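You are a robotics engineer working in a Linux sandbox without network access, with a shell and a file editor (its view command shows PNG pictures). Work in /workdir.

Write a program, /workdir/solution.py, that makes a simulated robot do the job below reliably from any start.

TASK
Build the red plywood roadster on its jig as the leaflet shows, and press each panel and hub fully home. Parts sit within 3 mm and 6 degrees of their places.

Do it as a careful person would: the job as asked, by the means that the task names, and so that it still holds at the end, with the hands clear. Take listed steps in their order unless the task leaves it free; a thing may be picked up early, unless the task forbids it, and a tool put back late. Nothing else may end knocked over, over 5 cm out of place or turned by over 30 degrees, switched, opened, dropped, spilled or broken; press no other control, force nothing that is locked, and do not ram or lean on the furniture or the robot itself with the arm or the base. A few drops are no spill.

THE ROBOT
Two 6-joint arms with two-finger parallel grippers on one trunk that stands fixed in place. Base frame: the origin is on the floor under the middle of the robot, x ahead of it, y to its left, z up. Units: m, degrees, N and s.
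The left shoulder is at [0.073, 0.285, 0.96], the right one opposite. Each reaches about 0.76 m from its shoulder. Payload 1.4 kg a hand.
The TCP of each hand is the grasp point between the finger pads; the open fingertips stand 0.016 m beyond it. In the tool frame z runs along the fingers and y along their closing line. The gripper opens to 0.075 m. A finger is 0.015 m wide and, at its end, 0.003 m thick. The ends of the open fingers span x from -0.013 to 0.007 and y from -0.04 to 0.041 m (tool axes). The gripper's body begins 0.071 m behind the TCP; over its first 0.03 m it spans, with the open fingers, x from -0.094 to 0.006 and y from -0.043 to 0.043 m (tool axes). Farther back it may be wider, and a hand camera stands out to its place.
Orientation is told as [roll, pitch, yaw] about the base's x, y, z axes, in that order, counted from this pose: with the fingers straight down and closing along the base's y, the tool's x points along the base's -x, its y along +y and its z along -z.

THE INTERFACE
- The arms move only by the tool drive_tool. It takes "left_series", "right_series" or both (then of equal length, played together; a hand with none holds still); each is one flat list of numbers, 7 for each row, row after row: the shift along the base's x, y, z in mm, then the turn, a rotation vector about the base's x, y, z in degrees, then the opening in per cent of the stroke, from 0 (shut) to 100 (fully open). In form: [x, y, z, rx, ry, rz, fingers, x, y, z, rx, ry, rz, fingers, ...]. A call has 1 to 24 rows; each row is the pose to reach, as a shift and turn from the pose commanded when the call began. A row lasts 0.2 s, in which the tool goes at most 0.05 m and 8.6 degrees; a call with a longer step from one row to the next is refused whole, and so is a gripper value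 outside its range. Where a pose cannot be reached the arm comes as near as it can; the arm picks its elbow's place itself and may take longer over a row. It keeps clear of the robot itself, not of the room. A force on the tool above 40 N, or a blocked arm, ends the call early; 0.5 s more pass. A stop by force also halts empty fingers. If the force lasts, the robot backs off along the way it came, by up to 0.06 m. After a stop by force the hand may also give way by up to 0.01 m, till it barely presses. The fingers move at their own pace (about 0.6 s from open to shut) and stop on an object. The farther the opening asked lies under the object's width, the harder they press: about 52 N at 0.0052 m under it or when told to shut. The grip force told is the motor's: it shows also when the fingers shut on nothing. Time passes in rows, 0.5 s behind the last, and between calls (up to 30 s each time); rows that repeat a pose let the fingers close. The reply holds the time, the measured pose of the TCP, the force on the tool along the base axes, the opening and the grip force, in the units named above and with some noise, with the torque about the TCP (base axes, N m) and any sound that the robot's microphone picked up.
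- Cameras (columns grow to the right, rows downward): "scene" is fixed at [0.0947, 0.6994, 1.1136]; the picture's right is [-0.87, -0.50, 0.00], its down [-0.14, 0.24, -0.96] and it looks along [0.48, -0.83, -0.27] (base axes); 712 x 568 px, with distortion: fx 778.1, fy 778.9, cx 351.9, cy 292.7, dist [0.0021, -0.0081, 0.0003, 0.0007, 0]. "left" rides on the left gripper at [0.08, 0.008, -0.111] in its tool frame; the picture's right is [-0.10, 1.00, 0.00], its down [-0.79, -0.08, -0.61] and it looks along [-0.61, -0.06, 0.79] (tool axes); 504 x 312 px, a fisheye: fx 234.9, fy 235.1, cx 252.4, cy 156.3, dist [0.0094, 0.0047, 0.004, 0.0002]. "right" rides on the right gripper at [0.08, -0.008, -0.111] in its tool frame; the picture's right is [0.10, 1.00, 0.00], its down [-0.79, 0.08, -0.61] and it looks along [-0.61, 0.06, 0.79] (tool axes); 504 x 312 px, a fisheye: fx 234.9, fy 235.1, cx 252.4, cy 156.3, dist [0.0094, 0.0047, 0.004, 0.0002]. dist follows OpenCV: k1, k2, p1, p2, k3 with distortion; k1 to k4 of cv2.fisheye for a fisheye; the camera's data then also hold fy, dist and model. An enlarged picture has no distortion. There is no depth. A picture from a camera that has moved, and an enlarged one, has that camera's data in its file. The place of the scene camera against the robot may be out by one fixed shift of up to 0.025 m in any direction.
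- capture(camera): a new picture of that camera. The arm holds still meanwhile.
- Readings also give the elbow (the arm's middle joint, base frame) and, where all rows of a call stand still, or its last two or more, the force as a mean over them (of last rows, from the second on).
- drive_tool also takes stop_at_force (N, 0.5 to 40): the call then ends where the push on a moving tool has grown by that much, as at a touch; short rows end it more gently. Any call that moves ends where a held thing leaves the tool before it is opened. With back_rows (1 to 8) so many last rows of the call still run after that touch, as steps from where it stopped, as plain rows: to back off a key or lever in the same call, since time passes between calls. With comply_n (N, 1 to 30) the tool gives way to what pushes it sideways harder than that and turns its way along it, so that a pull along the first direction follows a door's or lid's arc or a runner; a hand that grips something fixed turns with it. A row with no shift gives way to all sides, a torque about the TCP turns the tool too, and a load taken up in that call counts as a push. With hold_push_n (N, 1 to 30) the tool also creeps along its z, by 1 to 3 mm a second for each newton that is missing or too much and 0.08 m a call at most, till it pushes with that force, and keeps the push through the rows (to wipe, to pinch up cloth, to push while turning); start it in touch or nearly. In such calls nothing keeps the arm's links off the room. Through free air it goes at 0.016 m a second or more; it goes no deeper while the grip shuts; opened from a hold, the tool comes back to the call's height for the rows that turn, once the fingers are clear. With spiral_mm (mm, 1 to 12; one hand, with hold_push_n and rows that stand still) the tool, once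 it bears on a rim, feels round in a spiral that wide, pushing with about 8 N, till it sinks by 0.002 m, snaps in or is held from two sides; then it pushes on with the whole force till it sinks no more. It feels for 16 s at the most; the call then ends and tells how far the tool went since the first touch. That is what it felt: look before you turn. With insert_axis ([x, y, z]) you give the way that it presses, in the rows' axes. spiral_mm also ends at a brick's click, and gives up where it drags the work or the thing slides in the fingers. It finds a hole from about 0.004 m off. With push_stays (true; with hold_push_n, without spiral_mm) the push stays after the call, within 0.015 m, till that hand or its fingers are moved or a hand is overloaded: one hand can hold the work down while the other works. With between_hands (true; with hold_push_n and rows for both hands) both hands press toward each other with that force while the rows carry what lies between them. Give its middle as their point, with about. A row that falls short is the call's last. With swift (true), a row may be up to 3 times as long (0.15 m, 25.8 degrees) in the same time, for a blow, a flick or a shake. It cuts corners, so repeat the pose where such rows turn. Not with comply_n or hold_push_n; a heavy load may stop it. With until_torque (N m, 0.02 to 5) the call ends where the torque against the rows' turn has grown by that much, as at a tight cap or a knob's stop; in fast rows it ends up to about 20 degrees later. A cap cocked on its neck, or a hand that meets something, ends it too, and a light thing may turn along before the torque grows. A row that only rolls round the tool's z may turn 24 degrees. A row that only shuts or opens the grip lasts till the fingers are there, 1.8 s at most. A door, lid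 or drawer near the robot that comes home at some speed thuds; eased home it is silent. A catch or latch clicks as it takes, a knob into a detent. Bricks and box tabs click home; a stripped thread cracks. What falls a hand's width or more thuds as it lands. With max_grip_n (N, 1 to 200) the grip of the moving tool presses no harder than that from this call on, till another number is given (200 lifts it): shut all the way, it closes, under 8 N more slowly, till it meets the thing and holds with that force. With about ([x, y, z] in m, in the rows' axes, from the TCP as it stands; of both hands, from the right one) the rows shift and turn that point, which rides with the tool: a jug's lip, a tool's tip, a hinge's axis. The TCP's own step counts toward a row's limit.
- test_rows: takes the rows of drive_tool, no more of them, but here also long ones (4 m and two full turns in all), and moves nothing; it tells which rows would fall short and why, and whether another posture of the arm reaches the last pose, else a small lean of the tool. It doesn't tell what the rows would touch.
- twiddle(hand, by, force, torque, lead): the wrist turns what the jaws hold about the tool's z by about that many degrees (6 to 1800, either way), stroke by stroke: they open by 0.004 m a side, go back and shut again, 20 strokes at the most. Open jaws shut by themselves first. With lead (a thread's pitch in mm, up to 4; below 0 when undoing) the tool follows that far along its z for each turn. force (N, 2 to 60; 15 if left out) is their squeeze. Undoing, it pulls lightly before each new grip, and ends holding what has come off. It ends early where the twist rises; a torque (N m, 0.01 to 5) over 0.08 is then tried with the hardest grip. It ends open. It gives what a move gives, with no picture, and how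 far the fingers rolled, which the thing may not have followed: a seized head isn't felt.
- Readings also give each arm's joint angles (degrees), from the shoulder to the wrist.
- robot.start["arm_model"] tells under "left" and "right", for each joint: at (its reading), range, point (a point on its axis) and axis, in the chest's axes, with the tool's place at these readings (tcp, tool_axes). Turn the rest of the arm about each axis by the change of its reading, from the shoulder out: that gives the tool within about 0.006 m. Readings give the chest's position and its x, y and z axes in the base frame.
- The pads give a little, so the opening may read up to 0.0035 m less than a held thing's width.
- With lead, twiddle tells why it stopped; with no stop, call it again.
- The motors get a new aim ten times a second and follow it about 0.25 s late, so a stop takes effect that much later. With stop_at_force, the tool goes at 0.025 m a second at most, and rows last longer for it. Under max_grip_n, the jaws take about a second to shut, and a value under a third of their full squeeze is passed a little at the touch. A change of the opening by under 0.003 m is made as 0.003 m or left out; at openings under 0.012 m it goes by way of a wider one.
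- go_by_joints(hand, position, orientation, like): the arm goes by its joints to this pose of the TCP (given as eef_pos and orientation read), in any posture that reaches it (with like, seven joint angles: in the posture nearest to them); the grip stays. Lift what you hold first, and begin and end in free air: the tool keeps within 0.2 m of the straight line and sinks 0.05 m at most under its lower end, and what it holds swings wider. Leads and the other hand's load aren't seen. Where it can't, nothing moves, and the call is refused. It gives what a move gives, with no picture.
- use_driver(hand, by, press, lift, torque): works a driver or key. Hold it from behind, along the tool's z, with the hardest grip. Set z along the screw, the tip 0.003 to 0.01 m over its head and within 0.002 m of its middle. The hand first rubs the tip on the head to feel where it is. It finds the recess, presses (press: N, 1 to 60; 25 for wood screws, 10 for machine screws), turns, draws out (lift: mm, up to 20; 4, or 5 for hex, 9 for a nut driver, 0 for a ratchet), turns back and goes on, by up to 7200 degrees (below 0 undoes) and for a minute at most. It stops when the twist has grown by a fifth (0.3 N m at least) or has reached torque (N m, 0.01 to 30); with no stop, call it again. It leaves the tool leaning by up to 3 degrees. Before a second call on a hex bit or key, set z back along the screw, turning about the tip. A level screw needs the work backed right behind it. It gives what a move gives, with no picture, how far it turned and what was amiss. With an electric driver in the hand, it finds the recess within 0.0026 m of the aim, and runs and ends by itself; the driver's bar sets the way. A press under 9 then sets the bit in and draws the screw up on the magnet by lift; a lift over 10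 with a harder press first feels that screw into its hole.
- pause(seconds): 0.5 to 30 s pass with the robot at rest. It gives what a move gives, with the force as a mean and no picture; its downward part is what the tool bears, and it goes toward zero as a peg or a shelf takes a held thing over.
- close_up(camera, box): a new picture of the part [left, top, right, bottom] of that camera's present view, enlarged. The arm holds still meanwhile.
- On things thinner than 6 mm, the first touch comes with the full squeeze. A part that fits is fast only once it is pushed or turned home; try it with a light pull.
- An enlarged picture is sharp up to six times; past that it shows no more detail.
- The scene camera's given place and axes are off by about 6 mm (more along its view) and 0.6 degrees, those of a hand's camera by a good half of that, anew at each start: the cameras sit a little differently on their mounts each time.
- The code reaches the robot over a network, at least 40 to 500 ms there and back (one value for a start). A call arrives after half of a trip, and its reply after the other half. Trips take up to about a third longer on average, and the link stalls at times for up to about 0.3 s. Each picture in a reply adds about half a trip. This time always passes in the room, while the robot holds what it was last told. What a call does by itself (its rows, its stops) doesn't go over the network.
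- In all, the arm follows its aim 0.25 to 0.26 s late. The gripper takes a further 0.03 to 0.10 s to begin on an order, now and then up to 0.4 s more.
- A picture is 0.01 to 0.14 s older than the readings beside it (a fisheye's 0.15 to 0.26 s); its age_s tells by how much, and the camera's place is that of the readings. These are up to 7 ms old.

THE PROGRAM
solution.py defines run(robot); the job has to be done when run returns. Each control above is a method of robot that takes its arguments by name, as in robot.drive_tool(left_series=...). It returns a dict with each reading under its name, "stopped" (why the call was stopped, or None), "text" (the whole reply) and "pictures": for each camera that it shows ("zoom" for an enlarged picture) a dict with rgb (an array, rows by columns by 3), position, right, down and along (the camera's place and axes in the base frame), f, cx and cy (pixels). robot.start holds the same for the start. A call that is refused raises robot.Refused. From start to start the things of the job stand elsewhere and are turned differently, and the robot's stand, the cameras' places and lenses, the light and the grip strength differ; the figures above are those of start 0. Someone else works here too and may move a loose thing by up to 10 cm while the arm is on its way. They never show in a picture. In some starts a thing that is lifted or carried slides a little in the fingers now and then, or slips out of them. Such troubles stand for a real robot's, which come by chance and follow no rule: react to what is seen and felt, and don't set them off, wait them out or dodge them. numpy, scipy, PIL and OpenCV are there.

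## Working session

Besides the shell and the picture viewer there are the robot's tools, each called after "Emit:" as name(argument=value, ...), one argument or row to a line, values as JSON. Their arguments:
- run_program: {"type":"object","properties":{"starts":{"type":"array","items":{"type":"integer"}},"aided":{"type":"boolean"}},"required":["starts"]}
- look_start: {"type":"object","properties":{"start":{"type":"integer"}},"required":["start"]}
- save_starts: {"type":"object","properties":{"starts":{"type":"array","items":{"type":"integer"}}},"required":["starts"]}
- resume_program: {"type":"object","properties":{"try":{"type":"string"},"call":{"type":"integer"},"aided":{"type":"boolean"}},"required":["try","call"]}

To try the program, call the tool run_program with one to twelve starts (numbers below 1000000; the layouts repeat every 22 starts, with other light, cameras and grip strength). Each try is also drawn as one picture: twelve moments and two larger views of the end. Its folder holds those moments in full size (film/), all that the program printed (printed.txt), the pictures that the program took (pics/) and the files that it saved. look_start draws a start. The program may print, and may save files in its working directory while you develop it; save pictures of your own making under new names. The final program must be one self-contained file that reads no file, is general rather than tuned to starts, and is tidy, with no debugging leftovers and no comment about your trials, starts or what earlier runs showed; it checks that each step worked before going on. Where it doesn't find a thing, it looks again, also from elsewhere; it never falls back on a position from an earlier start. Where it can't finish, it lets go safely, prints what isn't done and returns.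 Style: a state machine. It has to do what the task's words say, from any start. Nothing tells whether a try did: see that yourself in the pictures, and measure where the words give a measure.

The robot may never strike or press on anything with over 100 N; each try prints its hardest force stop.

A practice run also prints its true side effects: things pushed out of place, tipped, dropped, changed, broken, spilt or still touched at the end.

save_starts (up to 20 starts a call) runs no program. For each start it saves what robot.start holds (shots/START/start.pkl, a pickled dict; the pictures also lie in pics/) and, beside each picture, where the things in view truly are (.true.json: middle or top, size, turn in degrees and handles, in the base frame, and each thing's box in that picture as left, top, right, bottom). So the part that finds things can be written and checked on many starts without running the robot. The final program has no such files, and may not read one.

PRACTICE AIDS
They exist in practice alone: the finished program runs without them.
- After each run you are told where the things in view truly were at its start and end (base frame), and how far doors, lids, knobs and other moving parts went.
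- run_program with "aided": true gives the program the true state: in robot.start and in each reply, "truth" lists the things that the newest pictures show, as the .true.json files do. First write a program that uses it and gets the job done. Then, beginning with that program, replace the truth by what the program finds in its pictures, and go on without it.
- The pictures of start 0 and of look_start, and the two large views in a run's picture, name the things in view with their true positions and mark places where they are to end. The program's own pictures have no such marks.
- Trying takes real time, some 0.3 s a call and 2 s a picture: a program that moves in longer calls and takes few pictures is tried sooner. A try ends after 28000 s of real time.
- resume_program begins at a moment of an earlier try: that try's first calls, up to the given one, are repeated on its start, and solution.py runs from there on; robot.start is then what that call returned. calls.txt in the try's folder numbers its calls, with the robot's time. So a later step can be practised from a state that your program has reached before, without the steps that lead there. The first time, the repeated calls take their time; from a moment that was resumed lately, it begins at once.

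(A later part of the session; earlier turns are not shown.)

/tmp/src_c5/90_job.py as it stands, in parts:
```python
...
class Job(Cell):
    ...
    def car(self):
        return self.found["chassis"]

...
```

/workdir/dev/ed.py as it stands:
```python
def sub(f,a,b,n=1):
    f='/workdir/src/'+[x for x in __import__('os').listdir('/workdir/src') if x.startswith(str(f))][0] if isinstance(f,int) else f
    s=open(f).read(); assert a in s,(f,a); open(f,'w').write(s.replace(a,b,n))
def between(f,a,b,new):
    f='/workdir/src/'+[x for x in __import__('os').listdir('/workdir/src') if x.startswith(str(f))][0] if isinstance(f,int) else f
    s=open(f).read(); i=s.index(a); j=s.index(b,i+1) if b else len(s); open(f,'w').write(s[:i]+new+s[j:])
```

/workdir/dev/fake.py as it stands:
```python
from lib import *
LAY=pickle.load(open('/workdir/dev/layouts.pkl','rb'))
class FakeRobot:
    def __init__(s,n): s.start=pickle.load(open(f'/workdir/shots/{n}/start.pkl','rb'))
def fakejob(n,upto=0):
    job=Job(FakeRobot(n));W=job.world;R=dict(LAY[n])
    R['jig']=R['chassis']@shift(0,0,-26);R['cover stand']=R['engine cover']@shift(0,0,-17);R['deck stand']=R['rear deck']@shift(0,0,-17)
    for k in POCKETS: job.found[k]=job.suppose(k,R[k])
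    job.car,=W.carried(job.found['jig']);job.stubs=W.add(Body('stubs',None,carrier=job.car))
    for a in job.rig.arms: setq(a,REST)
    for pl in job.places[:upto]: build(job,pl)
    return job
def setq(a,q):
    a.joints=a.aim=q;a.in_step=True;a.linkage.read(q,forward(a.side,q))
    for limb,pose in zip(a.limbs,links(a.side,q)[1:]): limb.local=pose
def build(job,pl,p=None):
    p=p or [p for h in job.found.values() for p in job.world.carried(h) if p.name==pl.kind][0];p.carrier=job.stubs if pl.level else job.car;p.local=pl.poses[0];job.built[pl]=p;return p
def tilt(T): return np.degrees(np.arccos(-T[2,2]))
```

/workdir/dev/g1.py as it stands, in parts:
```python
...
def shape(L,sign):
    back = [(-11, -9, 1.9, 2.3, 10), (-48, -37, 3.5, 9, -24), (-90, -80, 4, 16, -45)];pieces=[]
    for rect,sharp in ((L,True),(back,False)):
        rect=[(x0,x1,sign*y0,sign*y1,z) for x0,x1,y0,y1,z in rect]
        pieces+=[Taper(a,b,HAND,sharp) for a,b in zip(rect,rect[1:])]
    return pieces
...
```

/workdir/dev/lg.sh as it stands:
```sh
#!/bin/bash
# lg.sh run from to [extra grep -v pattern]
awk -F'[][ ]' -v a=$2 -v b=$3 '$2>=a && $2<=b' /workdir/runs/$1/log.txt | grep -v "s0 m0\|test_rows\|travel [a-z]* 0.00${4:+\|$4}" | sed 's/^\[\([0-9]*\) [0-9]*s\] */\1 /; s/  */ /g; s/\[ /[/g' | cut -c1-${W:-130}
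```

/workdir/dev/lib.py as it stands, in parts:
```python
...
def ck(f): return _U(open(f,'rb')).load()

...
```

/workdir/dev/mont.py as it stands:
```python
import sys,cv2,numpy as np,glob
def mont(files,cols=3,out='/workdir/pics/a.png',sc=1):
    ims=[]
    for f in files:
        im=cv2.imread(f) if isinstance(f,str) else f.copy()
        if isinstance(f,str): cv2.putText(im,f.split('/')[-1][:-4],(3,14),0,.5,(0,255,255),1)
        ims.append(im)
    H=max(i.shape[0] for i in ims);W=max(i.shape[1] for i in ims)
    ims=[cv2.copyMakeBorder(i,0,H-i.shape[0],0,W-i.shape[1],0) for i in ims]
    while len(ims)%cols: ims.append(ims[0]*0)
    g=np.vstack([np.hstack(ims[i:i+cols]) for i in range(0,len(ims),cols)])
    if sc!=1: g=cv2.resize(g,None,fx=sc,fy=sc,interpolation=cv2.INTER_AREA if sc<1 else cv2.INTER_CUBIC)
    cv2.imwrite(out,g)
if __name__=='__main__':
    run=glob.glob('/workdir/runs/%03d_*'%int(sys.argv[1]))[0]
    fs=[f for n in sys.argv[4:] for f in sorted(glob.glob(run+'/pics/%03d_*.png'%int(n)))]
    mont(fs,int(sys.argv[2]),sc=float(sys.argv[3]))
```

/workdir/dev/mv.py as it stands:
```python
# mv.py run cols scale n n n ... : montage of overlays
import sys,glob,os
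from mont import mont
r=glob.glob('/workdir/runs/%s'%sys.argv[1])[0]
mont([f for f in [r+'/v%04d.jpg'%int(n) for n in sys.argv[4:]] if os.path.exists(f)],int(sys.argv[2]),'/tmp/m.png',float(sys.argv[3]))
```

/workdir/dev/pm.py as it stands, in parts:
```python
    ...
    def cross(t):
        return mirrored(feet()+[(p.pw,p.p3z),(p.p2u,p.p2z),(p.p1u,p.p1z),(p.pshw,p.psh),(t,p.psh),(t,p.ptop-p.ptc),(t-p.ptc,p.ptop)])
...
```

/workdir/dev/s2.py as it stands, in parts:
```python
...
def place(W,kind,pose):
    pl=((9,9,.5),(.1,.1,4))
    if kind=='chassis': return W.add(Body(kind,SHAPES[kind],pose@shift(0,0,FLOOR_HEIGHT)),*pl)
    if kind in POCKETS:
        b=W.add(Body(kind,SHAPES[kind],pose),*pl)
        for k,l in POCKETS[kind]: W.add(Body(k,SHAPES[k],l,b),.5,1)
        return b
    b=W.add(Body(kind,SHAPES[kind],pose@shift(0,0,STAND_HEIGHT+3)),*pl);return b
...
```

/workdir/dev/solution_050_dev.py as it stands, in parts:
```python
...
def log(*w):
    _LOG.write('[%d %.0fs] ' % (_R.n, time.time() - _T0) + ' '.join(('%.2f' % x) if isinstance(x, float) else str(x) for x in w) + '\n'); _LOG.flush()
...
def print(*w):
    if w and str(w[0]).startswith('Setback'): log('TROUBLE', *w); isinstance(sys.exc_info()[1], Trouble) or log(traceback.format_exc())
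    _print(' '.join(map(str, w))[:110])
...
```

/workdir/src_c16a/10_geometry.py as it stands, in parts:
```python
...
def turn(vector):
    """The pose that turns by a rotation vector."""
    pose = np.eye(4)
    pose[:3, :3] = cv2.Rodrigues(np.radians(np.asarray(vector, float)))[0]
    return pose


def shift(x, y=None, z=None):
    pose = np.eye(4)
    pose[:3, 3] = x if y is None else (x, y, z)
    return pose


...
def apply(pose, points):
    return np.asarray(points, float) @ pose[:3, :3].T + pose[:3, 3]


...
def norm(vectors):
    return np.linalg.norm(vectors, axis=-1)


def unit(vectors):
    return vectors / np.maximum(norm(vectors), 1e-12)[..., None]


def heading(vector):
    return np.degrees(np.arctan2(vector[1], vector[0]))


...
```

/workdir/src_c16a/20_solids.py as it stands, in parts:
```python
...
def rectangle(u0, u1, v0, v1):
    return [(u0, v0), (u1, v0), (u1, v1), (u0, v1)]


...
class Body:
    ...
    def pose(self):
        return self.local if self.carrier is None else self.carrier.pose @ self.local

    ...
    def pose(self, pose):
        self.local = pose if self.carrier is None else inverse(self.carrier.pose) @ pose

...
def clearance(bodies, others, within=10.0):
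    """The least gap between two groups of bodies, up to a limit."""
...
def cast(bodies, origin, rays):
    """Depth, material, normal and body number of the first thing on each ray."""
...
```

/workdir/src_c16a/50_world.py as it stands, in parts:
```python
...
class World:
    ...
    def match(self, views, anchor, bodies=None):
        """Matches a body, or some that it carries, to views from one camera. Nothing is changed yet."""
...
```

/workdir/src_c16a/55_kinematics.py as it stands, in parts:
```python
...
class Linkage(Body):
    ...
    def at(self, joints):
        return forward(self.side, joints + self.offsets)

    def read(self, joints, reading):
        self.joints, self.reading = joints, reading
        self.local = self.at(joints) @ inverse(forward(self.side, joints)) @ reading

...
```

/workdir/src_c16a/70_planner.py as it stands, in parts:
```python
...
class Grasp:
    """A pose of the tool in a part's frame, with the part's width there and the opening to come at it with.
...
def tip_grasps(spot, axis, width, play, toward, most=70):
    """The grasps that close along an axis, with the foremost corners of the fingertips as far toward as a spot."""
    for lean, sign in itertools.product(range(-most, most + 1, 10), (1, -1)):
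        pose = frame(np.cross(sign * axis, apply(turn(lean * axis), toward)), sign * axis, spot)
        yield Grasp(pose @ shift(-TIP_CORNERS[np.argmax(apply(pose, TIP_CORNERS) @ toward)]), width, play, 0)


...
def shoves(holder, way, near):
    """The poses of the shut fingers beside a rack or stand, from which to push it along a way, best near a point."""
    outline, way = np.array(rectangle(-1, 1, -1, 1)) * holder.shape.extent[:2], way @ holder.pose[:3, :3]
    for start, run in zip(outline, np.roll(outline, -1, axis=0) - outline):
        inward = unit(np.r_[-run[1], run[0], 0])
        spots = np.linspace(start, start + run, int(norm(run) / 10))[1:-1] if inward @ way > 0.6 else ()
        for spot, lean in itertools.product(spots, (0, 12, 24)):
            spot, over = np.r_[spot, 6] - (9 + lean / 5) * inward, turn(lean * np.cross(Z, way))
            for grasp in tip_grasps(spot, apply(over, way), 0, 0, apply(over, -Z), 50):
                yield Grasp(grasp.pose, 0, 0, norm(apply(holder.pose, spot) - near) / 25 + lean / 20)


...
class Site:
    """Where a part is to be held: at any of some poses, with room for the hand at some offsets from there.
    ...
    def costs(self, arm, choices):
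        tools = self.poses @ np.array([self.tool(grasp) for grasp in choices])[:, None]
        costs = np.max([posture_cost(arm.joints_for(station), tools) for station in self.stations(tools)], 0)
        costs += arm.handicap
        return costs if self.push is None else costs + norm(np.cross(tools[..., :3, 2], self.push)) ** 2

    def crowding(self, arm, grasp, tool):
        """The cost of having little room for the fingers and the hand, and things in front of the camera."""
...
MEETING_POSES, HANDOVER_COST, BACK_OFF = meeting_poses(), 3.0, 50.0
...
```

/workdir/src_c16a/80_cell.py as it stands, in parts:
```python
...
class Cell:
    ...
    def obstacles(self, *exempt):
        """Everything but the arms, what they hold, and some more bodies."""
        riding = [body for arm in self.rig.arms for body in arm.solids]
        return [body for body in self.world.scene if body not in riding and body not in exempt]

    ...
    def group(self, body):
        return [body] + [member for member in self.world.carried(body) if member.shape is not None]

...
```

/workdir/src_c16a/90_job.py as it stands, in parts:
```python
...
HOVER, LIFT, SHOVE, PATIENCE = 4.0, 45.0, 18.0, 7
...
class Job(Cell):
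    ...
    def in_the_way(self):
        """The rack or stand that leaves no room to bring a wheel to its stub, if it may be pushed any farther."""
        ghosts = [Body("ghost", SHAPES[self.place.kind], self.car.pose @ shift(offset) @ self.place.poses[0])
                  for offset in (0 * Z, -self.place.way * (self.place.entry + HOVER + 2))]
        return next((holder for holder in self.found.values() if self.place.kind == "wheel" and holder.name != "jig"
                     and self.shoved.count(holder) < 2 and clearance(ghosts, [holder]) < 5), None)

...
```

```bash
cd /workdir; W=120 dev/lg.sh 051_start172 855 1240 | grep -E 'gate|swept|chamfer|TROUBLE|STATE' | cut -c1-110 | awk 'NR<=14 || NR%4==0' | head -60; ls runs/051_start172 | grep ck | tr '\n' ' '; cat dev/lib.py
```

```text
855 STATE choose windscreen t=1109
855 STATE make_room rear left wheel t=1109
855 TROUBLE Setback in make_room: the side rack is in the way and out of reach
855 STATE recover rear left wheel t=1109
855 STATE survey rear left wheel t=1109
863 STATE choose rear left wheel t=1116
863 STATE make_room rear left wheel t=1116
863 TROUBLE Setback in make_room: the side rack is in the way and out of reach
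863 STATE recover rear left wheel t=1116
863 STATE survey rear left wheel t=1116
869 STATE choose rear left wheel t=1116
869 STATE pick rear left wheel t=1116
889 STATE carry rear left wheel t=1165
891 STATE offer rear left wheel t=1165
923 gate 15.30 [10.6 19.9 12.2 -7.3 1. -0.9] [-1.42 1.53 2.18]
1023 gate 15.30 [8.2 18.1 12.1 -7.1 0.9 -1.6] [-0.26 0.95 2.79]
1123 gate 15.30 [8.7 18.7 12.1 -7.7 0.9 -2.3] [-0.49 1.15 3.35]
1158 STATE offer rear left wheel t=1583
1169 STATE offer rear left wheel t=1598
1223 gate end [-0.1 -0.1 0.8 0.6 0.4 0. ] [2.61 0.44 0.75]
1232 STATE pick rear right wheel t=1678
ck0000.pkl ck0034.pkl ck0059.pkl ck0061.pkl ck0088.pkl ck0090.pkl ck0109.pkl ck0121.pkl ck0127.pkl ck0130.pkl ck0148.pkl ck0151.pkl ck0153.pkl ck0159.pkl ck0162.pkl ck0187.pkl ck0189.pkl ck0222.pkl ck0224.pkl ck0234.pkl ck0246.pkl ck0252.pkl ck0255.pkl ck0278.pkl ck0281.pkl ck0283.pkl ck0289.pkl ck0292.pkl ck0316.pkl ck0318.pkl ck0346.pkl ck0363.pkl ck0365.pkl ck0371.pkl ck0374.pkl ck0397.pkl ck0399.pkl ck0409.pkl ck0434.pkl ck0436.pkl ck0442.pkl ck0445.pkl ck0468.pkl ck0470.pkl ck0497.pkl ck0525.pkl ck0529.pkl ck0536.pkl ck0539.pkl ck0559.pkl ck0561.pkl ck0573.pkl ck0586.pkl ck0588.pkl ck0594.pkl ck0597.pkl ck0622.pkl ck0624.pkl ck0648.pkl ck0658.pkl ck0667.pkl ck0674.pkl ck0677.pkl ck0698.pkl ck0701.pkl ck0708.pkl ck0715.pkl ck0718.pkl ck0737.pkl ck0739.pkl ck0755.pkl ck0765.pkl ck0771.pkl ck0777.pkl ck0780.pkl ck0804.pkl ck0806.pkl ck0831.pkl ck0844.pkl ck0846.pkl ck0852.pkl ck0855.pkl ck0863.pkl ck0869.pkl ck0889.pkl ck0891.pkl ck0920.pkl ck1146.pkl ck1156.pkl ck1158.pkl ck1166.pkl ck1167.pkl ck1169.pkl ck1195.pkl ck1223.pkl ck1229.pkl ck1232.pkl ck1256.pkl ck1258.pkl ck1279.pkl ck1286.pkl ck1292.pkl ck1295.pkl ck1314.pkl ck1316.pkl ck1332.pkl ck1344.pkl ck1350.pkl ck1353.pkl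 ck1375.pkl ck1377.pkl ck1392.pkl ck1399.pkl ck1405.pkl ck1408.pkl ck1416.pkl ck1437.pkl ck1439.pkl ck1464.pkl ck1466.pkl ck1494.pkl ck1497.pkl ck1504.pkl ck1506.pkl ck1517.pkl ck1523.pkl ck1527.pkl ck1534.pkl ck1537.pkl ck1546.pkl ck1564.pkl ck1589.pkl ck1591.pkl ck1610.pkl ck1617.pkl ck1623.pkl ck1630.pkl ck1633.pkl ck1642.pkl ck1666.pkl ck1683.pkl ck1685.pkl ck1700.pkl ck1711.pkl ck1713.pkl ck1720.pkl ck1723.pkl ck1731.pkl ck1751.pkl ck1753.pkl ck1775.pkl ck1786.pkl ck1788.pkl ck1797.pkl ck1804.pkl ck1807.pkl ck1810.pkl ck1810_end.pkl # loads the src files for offline work
import sys,json,os,glob,pickle,time
sys.path.insert(0,'/workdir/dev')
from mont import mont
UPTO=os.environ.get('UPTO','99')
for _f in sorted(glob.glob('/workdir/src/*.py')):
    if os.path.basename(_f)[:2]<=UPTO: exec(compile(open(_f).read(),_f,'exec'))
np.set_printoptions(precision=2,suppress=True,linewidth=170)
def ld(f):
    c=json.load(open(f[:-4]+'.json'))
    for k in ('position','right','down','along'): c[k]=np.array(c[k])
    c['rgb']=cv2.imread(f)[:,:,::-1].copy();return c
def campose(c):
    U,_,Vt=np.linalg.svd(np.array([c['right'],c['down'],c['along']]).T)
    T=np.eye(4);T[:3,:3]=U@Vt;T[:3,3]=np.array(c['position'])*1000;return T
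def mkview(f,cam=None):
    c=ld(f);v=View(c,cam or Body('cam',None,campose(c)));v.raw=c['rgb'];return v
def overlay(view,scene,bodies,sc=2,col=(0,255,255),raw=None):
    im=cv2.resize(np.ascontiguousarray((view.raw if raw is None else raw)[:,:,::-1]).astype('u1'),None,fx=sc,fy=sc,interpolation=cv2.INTER_CUBIC)
    o=view.camera.pose[:3,3]
    if not bodies: return im
    pts=np.vstack([apply(b.pose,b.shape.points) for b in bodies]);px=view.project(pts);k=view.shows(px,0)
    pts,px=pts[k],px[k];k=cast(scene,o,unit(pts-o))[0]>norm(pts-o)-.4
    for u,v in px[k]: cv2.circle(im,(int(((u+.5)*sc-.5)*16),int(((v+.5)*sc-.5)*16)),9,col,-1,cv2.LINE_AA,4)
    return im
def truth(s):
    th={}
    for cam in ('scene','left','right'):
        for t in json.load(open(f'/workdir/shots/{s}/pics/000_{cam}.true.json'))['things']: th[(t['name'],tuple(t['centre']))]=t
    return list(th.values())
def racks(s):
    th=truth(s);g=lambda n:[t for t in th if n in t['name']];c=lambda n:np.mean([t['centre'] for t in g(n)],0)*1000
    o={}
    o['side rack']=shift(*c('body side')[:2],740)@turn([0,0,g('body side')[0]['yaw']+180])
    o['panel rack']=shift(*c('cross wall')[:2],740)@turn([0,0,g('cross wall')[0]['yaw']+90])
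    o['wheel rack']=shift(*c('road wheel')[:2],740)@turn([0,0,g('road wheel')[0]['yaw']+90])@shift(-21,0,0)
    o['engine cover']=shift(c('engine'))@turn([0,0,g('engine')[0]['yaw']+90])
    o['rear deck']=shift(c('rear deck'))@turn([0,0,g('rear deck')[0]['yaw']+90])
    return o

class _U(pickle.Unpickler):
    def persistent_load(s,p): return None if p[0] in ('robot','none') else SHAPES[p[1]] if p[0]=='shape' else globals()[p[1]]
def ck(f): return _U(open(f,'rb')).load()

import functools
@functools.cache
def picmap(run):
    calls=[l.split() for l in open(run+'/calls.txt')]
    pc=[int(c[0]) for c in calls if c[-1] in('close_up','capture')]
    pics=sorted((f for f in glob.glob(run+'/pics/*.png') if not os.path.basename(f).startswith('000')),key=lambda f:int(os.path.basename(f).split('_')[0]))
    return dict(zip(pc[-len(pics):],pics))
def note(*w): pass
```

```bash
cd /workdir/dev; cat > _t.py <<'E'
from lib import *
job=ck('/workdir/runs/051_start172/ck0855.pkl')[1]
print(job.state,job.place.name)
job.place=[p for p in job.places if p not in job.built][0]
holder=job.in_the_way();print(holder.name,holder.pose[:3,3],heading(holder.pose[:3,0]),holder.shape.extent, job.car.pose[:3,3])
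for k,b in job.found.items(): print(k,b.pose[:3,3],heading(b.pose[:3,0]),b.shape.extent)
choices=list(shoves(holder,-job.way,apply(job.car.pose,job.place.poses[0][:3,3])))
print(len(choices))
site=Site([holder.pose],[0*Z,20*Z,LIFT*Z],job.obstacles(),0)
for arm in job.rig.arms:
    c=site.costs(arm,choices)[:,0]
    ok=np.flatnonzero(np.isfinite(c));print(arm.name,len(ok))
    tot=c+[g.cost for g in choices]
    n=0
    for rank,i in enumerate(np.argsort(tot)[:len(ok)]):
        cr=site.crowding(arm,choices[i],holder.pose@choices[i].pose)
        if np.isfinite(cr):
            n+=1
            if n<8: print('  rank',rank,round(tot[i],1),round(cr,1),(holder.pose@choices[i].pose)[:3,3],(holder.pose@choices[i].pose)[:3,2])
    print(' free',n)
E
OMP_NUM_THREADS=1 python3 _t.py; python3 mv.py 051_start172 3 0.6 895 921 922 1122 1123 1222 
```

```text
survey rear left wheel
side rack [635.36 186.62 739.66] -2.075285369617779 [ 35. 130.   9.] [549.69  -2.92 766.49]
jig [549.64  -3.03 740.17] -0.25492599334545013 [140.  42.  12.]
wheel rack [ 481.31 -258.23  740.11] 7.718426801104903 [ 56.   110.     7.85]
cover stand [ 626.97 -138.53  740.17] 22.017259245632555 [32. 19.  7.]
panel rack [498.54 305.46 740.  ] -2.2518159336157098 [ 52.   105.     8.85]
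side rack [635.36 186.62 739.66] -2.075285369617779 [ 35. 130.   9.]
deck stand [ 747.93 -290.38  739.88] -8.660421781887903 [32. 19.  7.]
330
left 40
 free 0
right 4
 free 0
```

View /tmp/m.png

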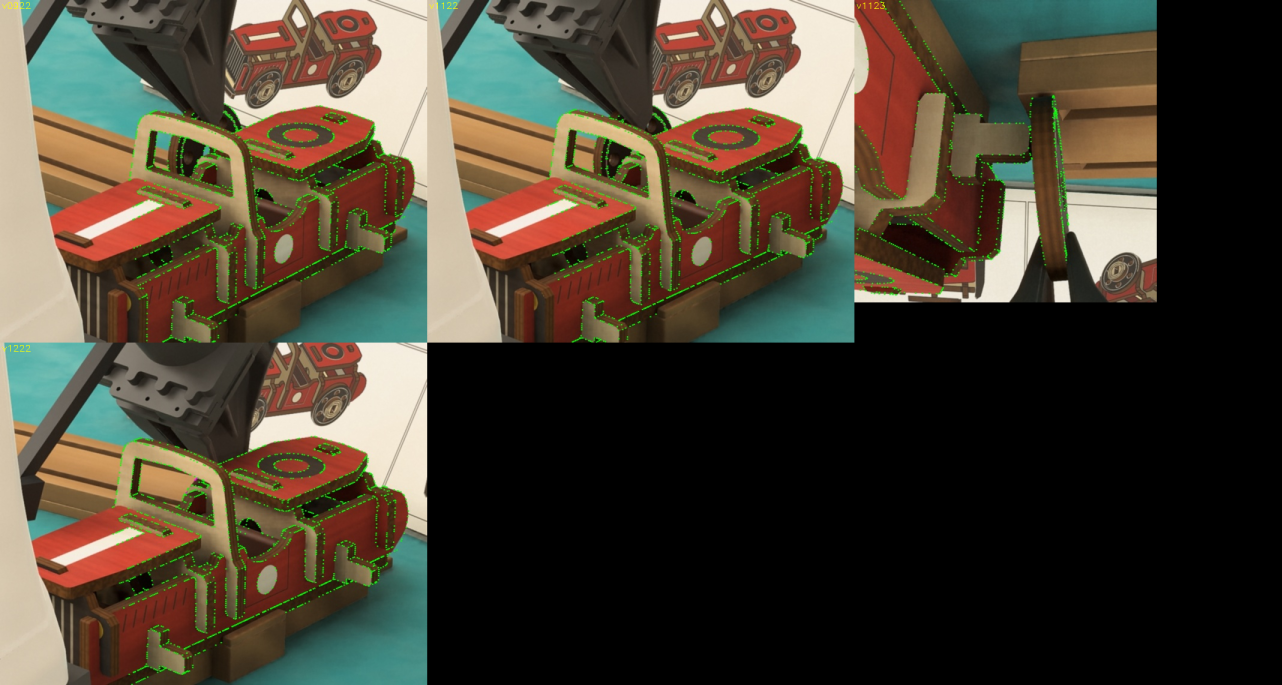

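```bash
cd /workdir/dev; grep -n -i -B1 -A12 'def rack' ../src/30_models.py | head -60; cat > _t.py <<'E'
from lib import *
import collections
job=ck('/workdir/runs/051_start172/ck0855.pkl')[1]
job.place=[p for p in job.places if p not in job.built][0]
holder=job.in_the_way()
choices=list(shoves(holder,-job.way,apply(job.car.pose,job.place.poses[0][:3,3])))
site=Site([holder.pose],[0*Z,20*Z,LIFT*Z],job.obstacles(),0)
arm=job.rig.arms[0]
c=site.costs(arm,choices)[:,0]
for i in np.flatnonzero(np.isfinite(c)):
    T=holder.pose@choices[i].pose
    b=arm.ghost.at(T,0)
    f=min((clearance(b[:2],[o],6),o.name) for o in site.obstacles);h=min((clearance(b[2:],[o],18),o.name) for o in site.obstacles)
    print(round(c[i],1),T[:3,3].round(),T[:3,2].round(2),T[:3,0].round(1),'f %.1f %s h %.1f %s'%(*f,*h))
E
OMP_NUM_THREADS=1 python3 _t.py | awk 'NR%2==1'
```

```text
1.7 [600.  48. 760.] [ 0.77  0.01 -0.64] [-0.6 -0.  -0.8] f -4.7 side h -14.2 windscreen
3.7 [604.  49. 762.] [ 0.5   0.01 -0.87] [-0.9 -0.  -0.5] f -5.4 wall h 4.8 rear deck
1.2 [601.  49. 761.] [ 0.64 -0.15 -0.75] [-0.8 -0.1 -0.6] f -1.6 chassis h -6.3 windscreen
1.6 [600.  50. 759.] [ 0.77 -0.25 -0.59] [-0.6 -0.3 -0.7] f 1.6 chassis h -5.2 windscreen
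1.1 [604.  50. 761.] [ 0.5  -0.35 -0.79] [-0.9 -0.2 -0.5] f -2.8 chassis h 13.2 windscreen
1.7 [612.  48. 760.] [ 0.77  0.01 -0.64] [-0.6 -0.  -0.8] f -6.9 wall h -5.9 windscreen
1.5 [612.  49. 760.] [ 0.77 -0.12 -0.63] [-0.6 -0.2 -0.7] f -2.8 chassis h -6.3 windscreen
1.6 [615.  49. 762.] [ 0.5  -0.17 -0.85] [-0.9 -0.1 -0.5] f -2.0 chassis h 4.3 rear deck
1.2 [612.  50. 760.] [ 0.65 -0.3  -0.7 ] [-0.8 -0.3 -0.6] f -2.6 chassis h 2.4 chassis
1.7 [624.  48. 761.] [ 0.77  0.01 -0.64] [-0.6 -0.  -0.8] f -6.7 wall h -10.1 chassis
1.5 [624.  48. 760.] [ 0.77 -0.12 -0.63] [-0.6 -0.2 -0.7] f -4.6 wall h -9.3 chassis
3.4 [627.  49. 762.] [ 0.5  -0.17 -0.85] [-0.9 -0.1 -0.5] f -3.5 chassis h 0.4 rear deck
1.3 [624.  49. 760.] [ 0.65 -0.3  -0.7 ] [-0.8 -0.3 -0.6] f -3.4 chassis h 3.4 chassis
1.8 [635.  47. 761.] [ 0.77  0.01 -0.64] [-0.6 -0.  -0.8] f -6.3 wall h -13.5 rear deck
1.6 [635.  48. 760.] [ 0.77 -0.12 -0.63] [-0.6 -0.2 -0.7] f -5.8 wall h -9.0 rear deck
1.6 [635.  48. 759.] [ 0.77 -0.25 -0.59] [-0.6 -0.3 -0.7] f -3.4 chassis h -6.2 chassis
2.0 [638.  49. 761.] [ 0.5  -0.35 -0.79] [-0.9 -0.2 -0.5] f -2.4 chassis h 5.3 rear deck
5.6 [648.  47. 762.] [ 0.64  0.01 -0.77] [-0.8 -0.  -0.6] f -6.7 side h -9.8 rear deck
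1.6 [647.  48. 761.] [ 0.64 -0.15 -0.75] [-0.8 -0.1 -0.6] f -2.4 chassis h -5.8 rear deck
1.4 [647.  48. 760.] [ 0.65 -0.3  -0.7 ] [-0.8 -0.3 -0.6] f -1.6 chassis h -1.0 rear deck
```

```bash
cd /workdir/dev; cat sim.py | head -70; cat > _t.py <<'E'
from lib import *
job=ck('/workdir/runs/051_start172/ck0855.pkl')[1]
job.place=[p for p in job.places if p not in job.built][0]
holder=job.in_the_way()
def shoves2(holder, way, near):
    outline, way = np.array(rectangle(-1, 1, -1, 1)) * holder.shape.extent[:2], way @ holder.pose[:3, :3]
    for start, run in zip(outline, np.roll(outline, -1, axis=0) - outline):
        inward = unit(np.r_[-run[1], run[0], 0])
        spots = np.linspace(start, start + run, int(norm(run) / 7))[1:-1] if inward @ way > 0.6 else ()
        for spot, lean, depth in itertools.product(spots, (0, 12, 24, 36), (10, 6)):
            over, before = turn(lean * np.cross(Z, way)), 7 + depth * np.tan(np.radians(lean)) 
            spot = np.r_[spot, 2 * holder.shape.extent[2] - depth] - before * inward
            for grasp in tip_grasps(spot, apply(over, way), 0, 0, apply(over, -Z), 50):
                yield Grasp(grasp.pose, 0, 0, norm(apply(holder.pose, spot) - near) / 25 + lean / 20 + 20 / depth)
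P=holder.pose.copy()
for d in [(0,0,0),(0,-3,0),(0,-6,0),(5,-3,0),(-5,-3,0),(10,0,0),(0,4,0),(0,8,0)]:
  holder.pose=shift(*d)@P
  for f in (shoves,shoves2):
    t=time.time()
    choices=list(f(holder,-job.way,apply(job.car.pose,job.place.poses[0][:3,3])))
    site=Site([holder.pose],[0*Z,20*Z,LIFT*Z],job.obstacles(),0)
    holds=[h for arm in job.rig.arms for h in site.holds(arm,choices,1)]
    h=min(holds,key=lambda h:h.cost,default=None)
    print(d,f.__name__,len(choices),h and (h.arm.name,round(h.cost,1),(holder.pose@h.grasp.pose)[:3,3].round(),(holder.pose@h.grasp.pose)[:3,2].round(2)),round(time.time()-t,1))
E
OMP_NUM_THREADS=1 python3 _t.py
```

```text
# kinematic dry run of the whole job (no physics, no vision)
from fake import *
import lib, traceback
G=lib.__dict__
V=int(os.environ.get('V',0))
def rep(*w):
    s=' '.join(map(str,w))
    if V or (w[0]=='  travel' and (w[2]>4 or w[3]<1.5)) or w[0]=='== shove' or (w[0]=='==' and (w[2]>9 or len(w[3])>2)): print('   ',JOB.place.name if JOB.place else '',JOB.state,'|',s[:110])
G['note']=rep;Arm.synchronise=lambda s:None
def glide(s,path): setq(s,np.array(path[-1]))
def send(s,aims,**k): setq(s,np.array(aims[-1]))
def grip(s,o):
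    s.opening=o;s.width=o if o>0 else JOB._w-.6;s.hand.spread(s.width)
Arm.glide=glide;Arm.send=send;Arm.grip=grip;Arm.nudge=lambda s,st:setq(s,s.joints+st);Arm.relax=lambda s:None
Arm.bearing=lambda s,poses,force,body=None,smooth=False:list(s.path(poses,body))
def can(s,a): s.rig.snapped|=JOB.state=='press';return True
Arm.can_aim=can;Arm.view=Eye.view=lambda s,p=None:None
def rec(s,*a,**k): f=Fit(1,100);f.good=True;return f
Cell.find_spin=lambda *a: None
Cell.recognise=rec;
_take=Job.take
def take(s,hold,*a,**k): s._w=hold.grasp.width;_take(s,hold,*a,**k)
Job.take=take
def perturb(job,n):
    if not os.environ.get('PERT'): return
    r=np.random.default_rng(n+int(os.environ['PERT']))
    for a in job.rig.arms:
        a.linkage.offsets=r.normal(0,(.7,.7,.7,1.4,1.4,1.4));a.stand.local=shift(r.normal(0,(4,3,2)))@twist(np.r_[0,0,0,r.normal(0,.4,3)],SHOULDER*(1,a.side,1));setq(a,REST)
for n in map(int,sys.argv[1:]) if __name__=="__main__" else ():
    JOB=job=fakejob(n);perturb(job,n);job.state='choose';t=time.time();print('layout',n,job.car.pose[:2,3].round(),flush=True)
    try: job.run()
    except Exception: print(job.place.name,job.state,traceback.format_exc().splitlines()[-3:])
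    print('    %.0fs'%(time.time()-t),flush=True)
(0, 0, 0) shoves 330 None 0.2
(0, 0, 0) shoves2 1408 ('left', np.float64(9.2), array([597.,  53., 761.]), array([ 0.65, -0.44, -0.62])) 0.9
(0, -3, 0) shoves 330 None 0.2
(0, -3, 0) shoves2 1408 ('left', np.float64(10.2), array([597.,  53., 765.]), array([ 0.65, -0.44, -0.62])) 0.9
(0, -6, 0) shoves 330 None 0.2
(0, -6, 0) shoves2 1408 None 0.8
(5, -3, 0) shoves 330 None 0.2
(5, -3, 0) shoves2 1408 ('left', np.float64(11.7), array([644.,  50., 767.]), array([ 0.5 , -0.35, -0.79])) 0.9
(-5, -3, 0) shoves 330 None 0.2
(-5, -3, 0) shoves2 1408 ('left', np.float64(9.6), array([595.,  52., 767.]), array([ 0.5 , -0.35, -0.79])) 1.0
(10, 0, 0) shoves 330 None 0.2
(10, 0, 0) shoves2 1408 ('left', np.float64(10.3), array([641.,  55., 765.]), array([ 0.51, -0.5 , -0.7 ])) 0.9
(0, 4, 0) shoves 330 ('left', np.float64(11.4), array([650.,  53., 761.]), array([ 0.5 , -0.35, -0.79])) 0.2
(0, 4, 0) shoves2 1408 ('left', np.float64(8.3), array([600.,  57., 761.]), array([ 0.51, -0.5 , -0.7 ])) 0.8
(0, 8, 0) shoves 330 ('left', np.float64(9.0), array([601.,  58., 760.]), array([ 0.65, -0.3 , -0.7 ])) 0.2
(0, 8, 0) shoves2 1408 ('left', np.float64(8.0), array([600.,  63., 767.]), array([ 0.5 , -0.35, -0.79])) 1.0
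```

```bash
cd /workdir/dev; cat > _e.py <<'E'
from ed import *
sub(70,'''        spots = np.linspace(start, start + run, int(norm(run) / 10))[1:-1] if inward @ way > 0.6 else ()
        for spot, lean in itertools.product(spots, (0, 12, 24)):
            spot, over = np.r_[spot, 6] - (9 + lean / 5) * inward, turn(lean * np.cross(Z, way))
            for grasp in tip_grasps(spot, apply(over, way), 0, 0, apply(over, -Z), 50):
                yield Grasp(grasp.pose, 0, 0, norm(apply(holder.pose, spot) - near) / 25 + lean / 20)
''','''        spots = np.linspace(start, start + run, int(norm(run) / 7))[1:-1] if inward @ way > 0.6 else ()
        for spot, lean, depth in itertools.product(spots, (0, 12, 24, 36), (11, 7)):
            over, before = turn(lean * np.cross(Z, way)), 5 + depth * (0.3 + np.tan(np.radians(lean)))
            spot = np.r_[spot, 2 * holder.shape.extent[2] - depth] - before * inward
            for grasp in tip_grasps(spot, apply(over, way), 0, 0, apply(over, -Z), 50):
                yield Grasp(grasp.pose, 0, 0, norm(apply(holder.pose, spot) - near) / 25 + lean / 20 + 20 / depth)
''')
E
python3 _e.py; sed -i 's/for f in (shoves,shoves2)/for f in (shoves,)/' _t.py; OMP_NUM_THREADS=1 python3 _t.py; cd ..; W=120 dev/lg.sh 051_start175 700 792 | grep -E 'gate|swept|chamfer|TROUBLE|STATE|held' | cut -c1-110; W=120 dev/lg.sh 051_start168 885 907 | cut -c1-110
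```

```text
(0, 0, 0) shoves 1408 ('left', np.float64(9.2), array([597.,  55., 764.]), array([ 0.65, -0.44, -0.62])) 0.8
(0, -3, 0) shoves 1408 ('left', np.float64(10.1), array([597.,  52., 764.]), array([ 0.65, -0.44, -0.62])) 0.8
(0, -6, 0) shoves 1408 None 0.8
(5, -3, 0) shoves 1408 ('left', np.float64(12.4), array([659.,  50., 764.]), array([ 0.51, -0.5 , -0.7 ])) 0.8
(-5, -3, 0) shoves 1408 ('left', np.float64(9.4), array([595.,  51., 766.]), array([ 0.5 , -0.35, -0.79])) 0.9
(10, 0, 0) shoves 1408 ('left', np.float64(10.4), array([641.,  54., 764.]), array([ 0.51, -0.5 , -0.7 ])) 0.8
(0, 4, 0) shoves 1408 ('left', np.float64(8.4), array([597.,  55., 760.]), array([ 0.65, -0.44, -0.62])) 0.9
(0, 8, 0) shoves 1408 ('left', np.float64(7.4), array([600.,  59., 762.]), array([ 0.5 , -0.35, -0.79])) 0.8
712 STATE insert windscreen t=883
715 gate 40 [0.2 1.3 33.1 0.3 -0.3 0.1] [6.32 -5.04 0.27]
719 gate 18 [-0.2 -1.8 21.7 -0.4 1.5 0. ] [1.35 -1.66 9.15]
720 swept 1.00 0.50 [1.8 0.6 23.1 -0.7 0. 0.2] [5.23 -5.5 2.91]
723 gate 18 [-0.2 -1.8 21.7 -0.2 0.2 -0. ] [-3.81 4.27 2.61]
724 swept 1.00 0.58 [2.1 0.5 22.9 -0.6 -0. 0. ] [4.79 -5.11 1.85]
727 gate 18 [-0.2 -1.8 21.6 -0.4 0.2 0.1] [-3. 3.39 1.93]
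728 swept 1.00 0.73 [2. 0.6 23.3 -0.6 -0.2 0.1] [5.02 -5.28 2.6 ]
731 gate 18 [-0.2 -1.7 21.5 -0.5 -0. 0.1] [-3.71 4.21 1.79]
732 swept 1.00 0.94 [2.1 1.2 23.2 -0.6 0. -0. ] [4.86 -5.42 2.47]
735 gate 18 [-0. -1.6 21.5 -0.5 0. -0.1] [-4.33 4.27 2.01]
736 swept 1.00 1.08 [-0.8 3.5 19.6 -0.1 0.5 -0.1] [5.48 -6.17 1.68]
739 gate 18 [-2.8 0.2 17.7 -0. 2.3 0.2] [-5.59 5.88 3.11]
740 swept 1.00 0.81 [2.6 2.6 17.7 -0. 0.3 0.2] [-4.03 2.65 1.96]
743 gate 18 [-4.1 0. 17.6 -0.1 5. 0.2] [5.31 -3.79 3.16]
744 swept 1.00 0.80 [2.6 2.1 16.9 0.2 0.4 -0.1] [-5.92 4.76 1.48]
747 gate 18 [-4.2 0. 17.5 -0. 5.2 0.2] [4.9 -3.53 2.84]
748 swept 1.00 0.84 [3.3 2.4 16.5 0. 0.1 0. ] [-4.69 3.36 1.91]
751 gate 18 [-4.8 0.1 17.5 0. 7.4 0.3] [4.15 -2.7 2.76]
752 swept 1.00 0.80 [4. 2.2 17.1 0.2 0.1 0.2] [-4.63 3.64 2.45]
753 TROUBLE Setback in insert: the windscreen does not go in
753 STATE recover windscreen t=944
755 STATE carry windscreen t=950
757 held off plan by [-8.27 -0.07 -2.79 0.12 -30.21 -0.2 ]
757 STATE offer windscreen t=950
768 STATE insert windscreen t=961
771 gate 40 [-0.5 -0.5 35.5 -0.2 -0.1 -0.1] [-0.07 -0.61 2.41]
775 gate 18 [-0. -0.2 13.4 -0.1 -0.2 -0. ] [0.06 -0.45 2.33]
778 gate 5 [0.4 -0.2 1.2 -0.2 -0.4 0. ] [-0.47 -0.25 2.66]
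781 gate end [0.2 -0.2 1. -0.2 0. 0. ] [-4.15 2.7 4.06]
781 STATE press windscreen t=976
783 STATE let_go windscreen t=981
789 STATE check windscreen t=989
792 STATE choose windscreen t=989
792 STATE pick rear left wheel t=989
889 see jig F q0.71 s78 m1 [-0.4 -1.4 -0.8 -0.1 0.1 -0. ]
889 see wheel rack F q0.95 s48 m0 [1.5 -0.1 0.2 -0. 0. 0.3]
889 see cover stand F q0.79 s14 m1 [0.1 4.7 -0.1 0. 0. -0. ]
889 see deck stand F q0.74 s17 m3 [-2.7 6.8 -0.6 0.1 0.1 -0.3]
889 see panel rack F q0.97 s108 m0 [0.2 0.9 0.2 0. -0. 0.1]
889 see side rack F q0.97 s92 m0 [-1.3 1.4 -0.2 -0. 0. 0.1]
893 see jig F q0.56 s62 m1 [-1.4 -0.3 -1.5 -0.2 -0. 0.2]
893 see wheel rack F q0.89 s127 m1 [-1. 0.2 -0.2 0.1 0. -0.3]
893 see cover stand F q0.75 s24 m5 [0.5 -3.1 -0.6 -0. 0.1 0.2]
893 see deck stand F q0.58 s19 m11 BAD [1.5 -5. -0.4 0. 0.1 -0.2]
893 see panel rack F q0.94 s39 m1 [-0.5 0. 0.3 0. 0. 0.1]
893 see side rack F q0.92 s34 m6 [-0.6 0.4 -1.5 -0.1 0.2 0. ]
896 see wheel Z q1.00 s11 m0 BAD [-0.6 0.6 -1.2 -1.8 0.2 0.9]
896 see wheel Z q0.67 s149 m1 [-1.3 -1.3 0.2 -2.7 4.9 -0.3]
896 see wheel Z q1.00 s11 m1 BAD [0.2 1.2 -1.4 -0.2 0.2 -0. ]
896 see wheel Z q0.67 s140 m0 [-0.1 -0.2 0.2 0.1 0.6 -0. ]
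896 confirm 0.60 151 [442.85 -3.36 775. ] [0.08 0.01 1. ]
896 STATE regrasp front right wheel t=1290
896 TROUBLE Setback in regrasp: the front right wheel is out of reach
896 STATE recover front right wheel t=1290
896 STATE check front right wheel t=1290
899 see chassis F q0.54 s301 m0 [-0.2 0.6 0.2 0.1 -0. 0.1]
899 see chassis S q0.86 s1739 m1 [-0.2 0.1 0.1 -0. 0. -0.3]
899 see chassis Z q0.77 s1365 m1 [0.1 -0.2 0.3 -0. 0. 0.1]
899 see wheel F q0.72 s19 m0 [-0.8 -0. -0.3 -0.2 -0. -0.1]
899 see wheel Z q0.65 s144 m1 [0.6 -0.2 0.1 0.2 0.7 -0. ]
899 == final front right wheel True False [-0.7 -1.4 0.6 0.4 -3.9 -0.1]
899 STATE choose front right wheel t=1290
899 STATE inspect rear left hub t=1290
905 see jig F q0.67 s79 m1 [0.5 -0. -0.5 0.1 -0.1 -0. ]
905 see wheel rack F q0.97 s68 m0 [0. 0.1 0.4 -0.1 -0. 0. ]
905 see cover stand F q0.78 s19 m2 [-0.4 0.3 -0.6 0. 0.1 0.4]
905 see deck stand F q0.76 s26 m4 [1.9 -2.9 0.1 0. -0. -0.4]
905 see panel rack F q0.98 s113 m0 [-0. 0.2 0.1 0. -0. -0. ]
905 see side rack F q0.97 s86 m0 [0.1 0.1 0. -0. -0. -0. ]
907 see wheel Z q0.89 s146 m1 [-0.3 1.4 0.1 -0. 5.3 0.1]
907 see wheel S q0.92 s441 m3 [-0. -0.3 -0.6 0.1 -0.3 -0.1]
907 wheel there 0.91 587.23 0.93
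907 STATE choose rear left hub t=1304
907 == rear left hub 11.30 ['left', 'left']
907 STATE spin rear left hub t=1304
```

```bash
cd /workdir/dev; grep -n -A28 '^def cast' ../src/20_solids.py; cat > _t.py <<'E'
from lib import *
import re
def backdrop(part, given, taken):
    eye = apply(taken.grasp.pose @ shift(0, 0, -BACK_OFF), taken.arm.mount[:3, 3])
    hand = given.arm.ghost.at(given.grasp.pose, given.grasp.width)
    return (cast(hand, eye, unit(part.shape.probes - eye))[0]<400).mean()
rows=[]
for r in sorted(glob.glob('/workdir/runs/05[01]_*')):
    L=open(r+'/log.txt').read().splitlines()
    for i,l in enumerate(L):
        if 'STATE hand_over' in l:
            n=int(l.split()[0][1:]);f=r+'/ck%04d.pkl'%n
            try: job=ck(f)[1]
            except Exception as e: continue
            if job.state!='hand_over': continue
            sees=[]
            for m in L[i+1:i+60]:
                if 'STATE' in m: break
                x=re.match(r'\[(\d+) .*see \S+ ?\w* ([FSZ]) q([\d.]+) s(\d+)',m)
                if x: sees.append((int(x.group(1)),x.group(2),int(x.group(4))))
            calls=sorted({s[0] for s in sees})
            rows.append((round(backdrop(job.part,*job.route[:2]),2),r[-3:],n,job.part.name,[[s[1]+str(s[2]) for s in sees if s[0]==c] for c in calls[1:3]]))
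for r in sorted(rows,reverse=True)[:28]: print(*r)
print(len(rows))
E
OMP_NUM_THREADS=1 python3 _t.py
```

```text
229:def cast(bodies, origin, rays):
230-    """Depth, material, normal and body number of the first thing on each ray."""
231-    depth, colour = np.full(len(rays), np.inf), np.zeros(len(rays), np.uint8)
232-    normal, owner = np.zeros_like(rays), np.full(len(rays), -1)
233-    for number, body in enumerate(bodies):
234-        to = body.middle - origin
235-        near = np.flatnonzero(norm(np.cross(rays, to)) < body.shape.radius)
236-        for slab in body.shape.slabs if len(near) else ():
237-            pose = body.pose @ slab.pose
238-            hit, reach, material, facing = slab.hit(apply(inverse(pose), origin), rays[near] @ pose[:3, :3],
239-                                                    depth[near])
240-            hit = near[hit]
241-            depth[hit], colour[hit], normal[hit], owner[hit] = reach, material, facing @ pose[:3, :3].T, number
242-    return depth, colour, normal, owner
243-
244-
245-def shaded(colour, normal):
246-    return COLOURS[colour] * (0.66 + 0.34 * normal[:, 2:])
247-
248-
1.0 175 1468 hub [['F8', 'S0', 'Z40'], ['S0', 'Z40']]
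1.0 175 1392 hub [['F0', 'S0', 'Z8']]
1.0 175 1376 hub [['F0', 'S0', 'Z0']]
1.0 175 1360 hub [['F0', 'S0', 'Z8']]
1.0 175 1344 hub [['F0', 'S0', 'Z7']]
1.0 175 1331 hub [['F0', 'S0', 'Z0']]
1.0 172 1439 hub [['F0', 'S0', 'Z35'], ['S0', 'Z43']]
1.0 169 1375 hub [['F11', 'S0', 'Z45'], ['S0', 'Z46']]
1.0 167 1393 hub [['F6', 'S0', 'Z32'], ['S0', 'Z41']]
1.0 166 1441 hub [['F0', 'S40', 'Z40'], ['S30', 'Z39']]
1.0 163 1401 hub [['F10', 'S0', 'Z43'], ['S0', 'Z47']]
1.0 162 1288 hub [['F11', 'S0', 'Z34'], ['S0', 'Z40']]
1.0 160 1404 hub [['F0', 'S16', 'Z21'], ['S16', 'Z39']]
1.0 158 1208 hub [['F8', 'S0', 'Z38'], ['S0', 'Z43']]
1.0 158 893 hub [['F0', 'S0', 'Z36'], ['S0', 'Z36']]
1.0 156 1259 hub [['F10', 'S0', 'Z35'], ['S0', 'Z40']]
1.0 156 1177 hub [['F11', 'S0', 'Z41'], ['S0', 'Z41']]
1.0 156 986 hub [['F0', 'S0', 'Z33'], ['S0', 'Z39']]
1.0 153 1289 hub [['F14', 'S18', 'Z47'], ['S9', 'Z52']]
0.78 155 1138 hub [['F0', 'S37', 'Z17'], ['S18', 'Z23']]
0.68 183 198 side [['F19', 'S470', 'Z149'], ['S121', 'Z171']]
0.67 161 191 side [['F35', 'S655', 'Z84'], ['S286', 'Z182']]
0.6 155 187 side [['F44', 'S368', 'Z180'], ['S78', 'Z196']]
0.59 169 55 side [['F64', 'S299', 'Z250'], ['S122', 'Z190']]
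0.59 164 181 side [['F26', 'S704', 'Z154'], ['S335', 'Z178']]
0.58 169 172 side [['F45', 'S342', 'Z211'], ['S162', 'Z203']]
0.57 149 1137 hub [['F11', 'S83', 'Z45'], ['S35', 'Z40']]
0.55 183 65 side [['F30', 'S292', 'Z108'], ['S120', 'Z168']]
101
```

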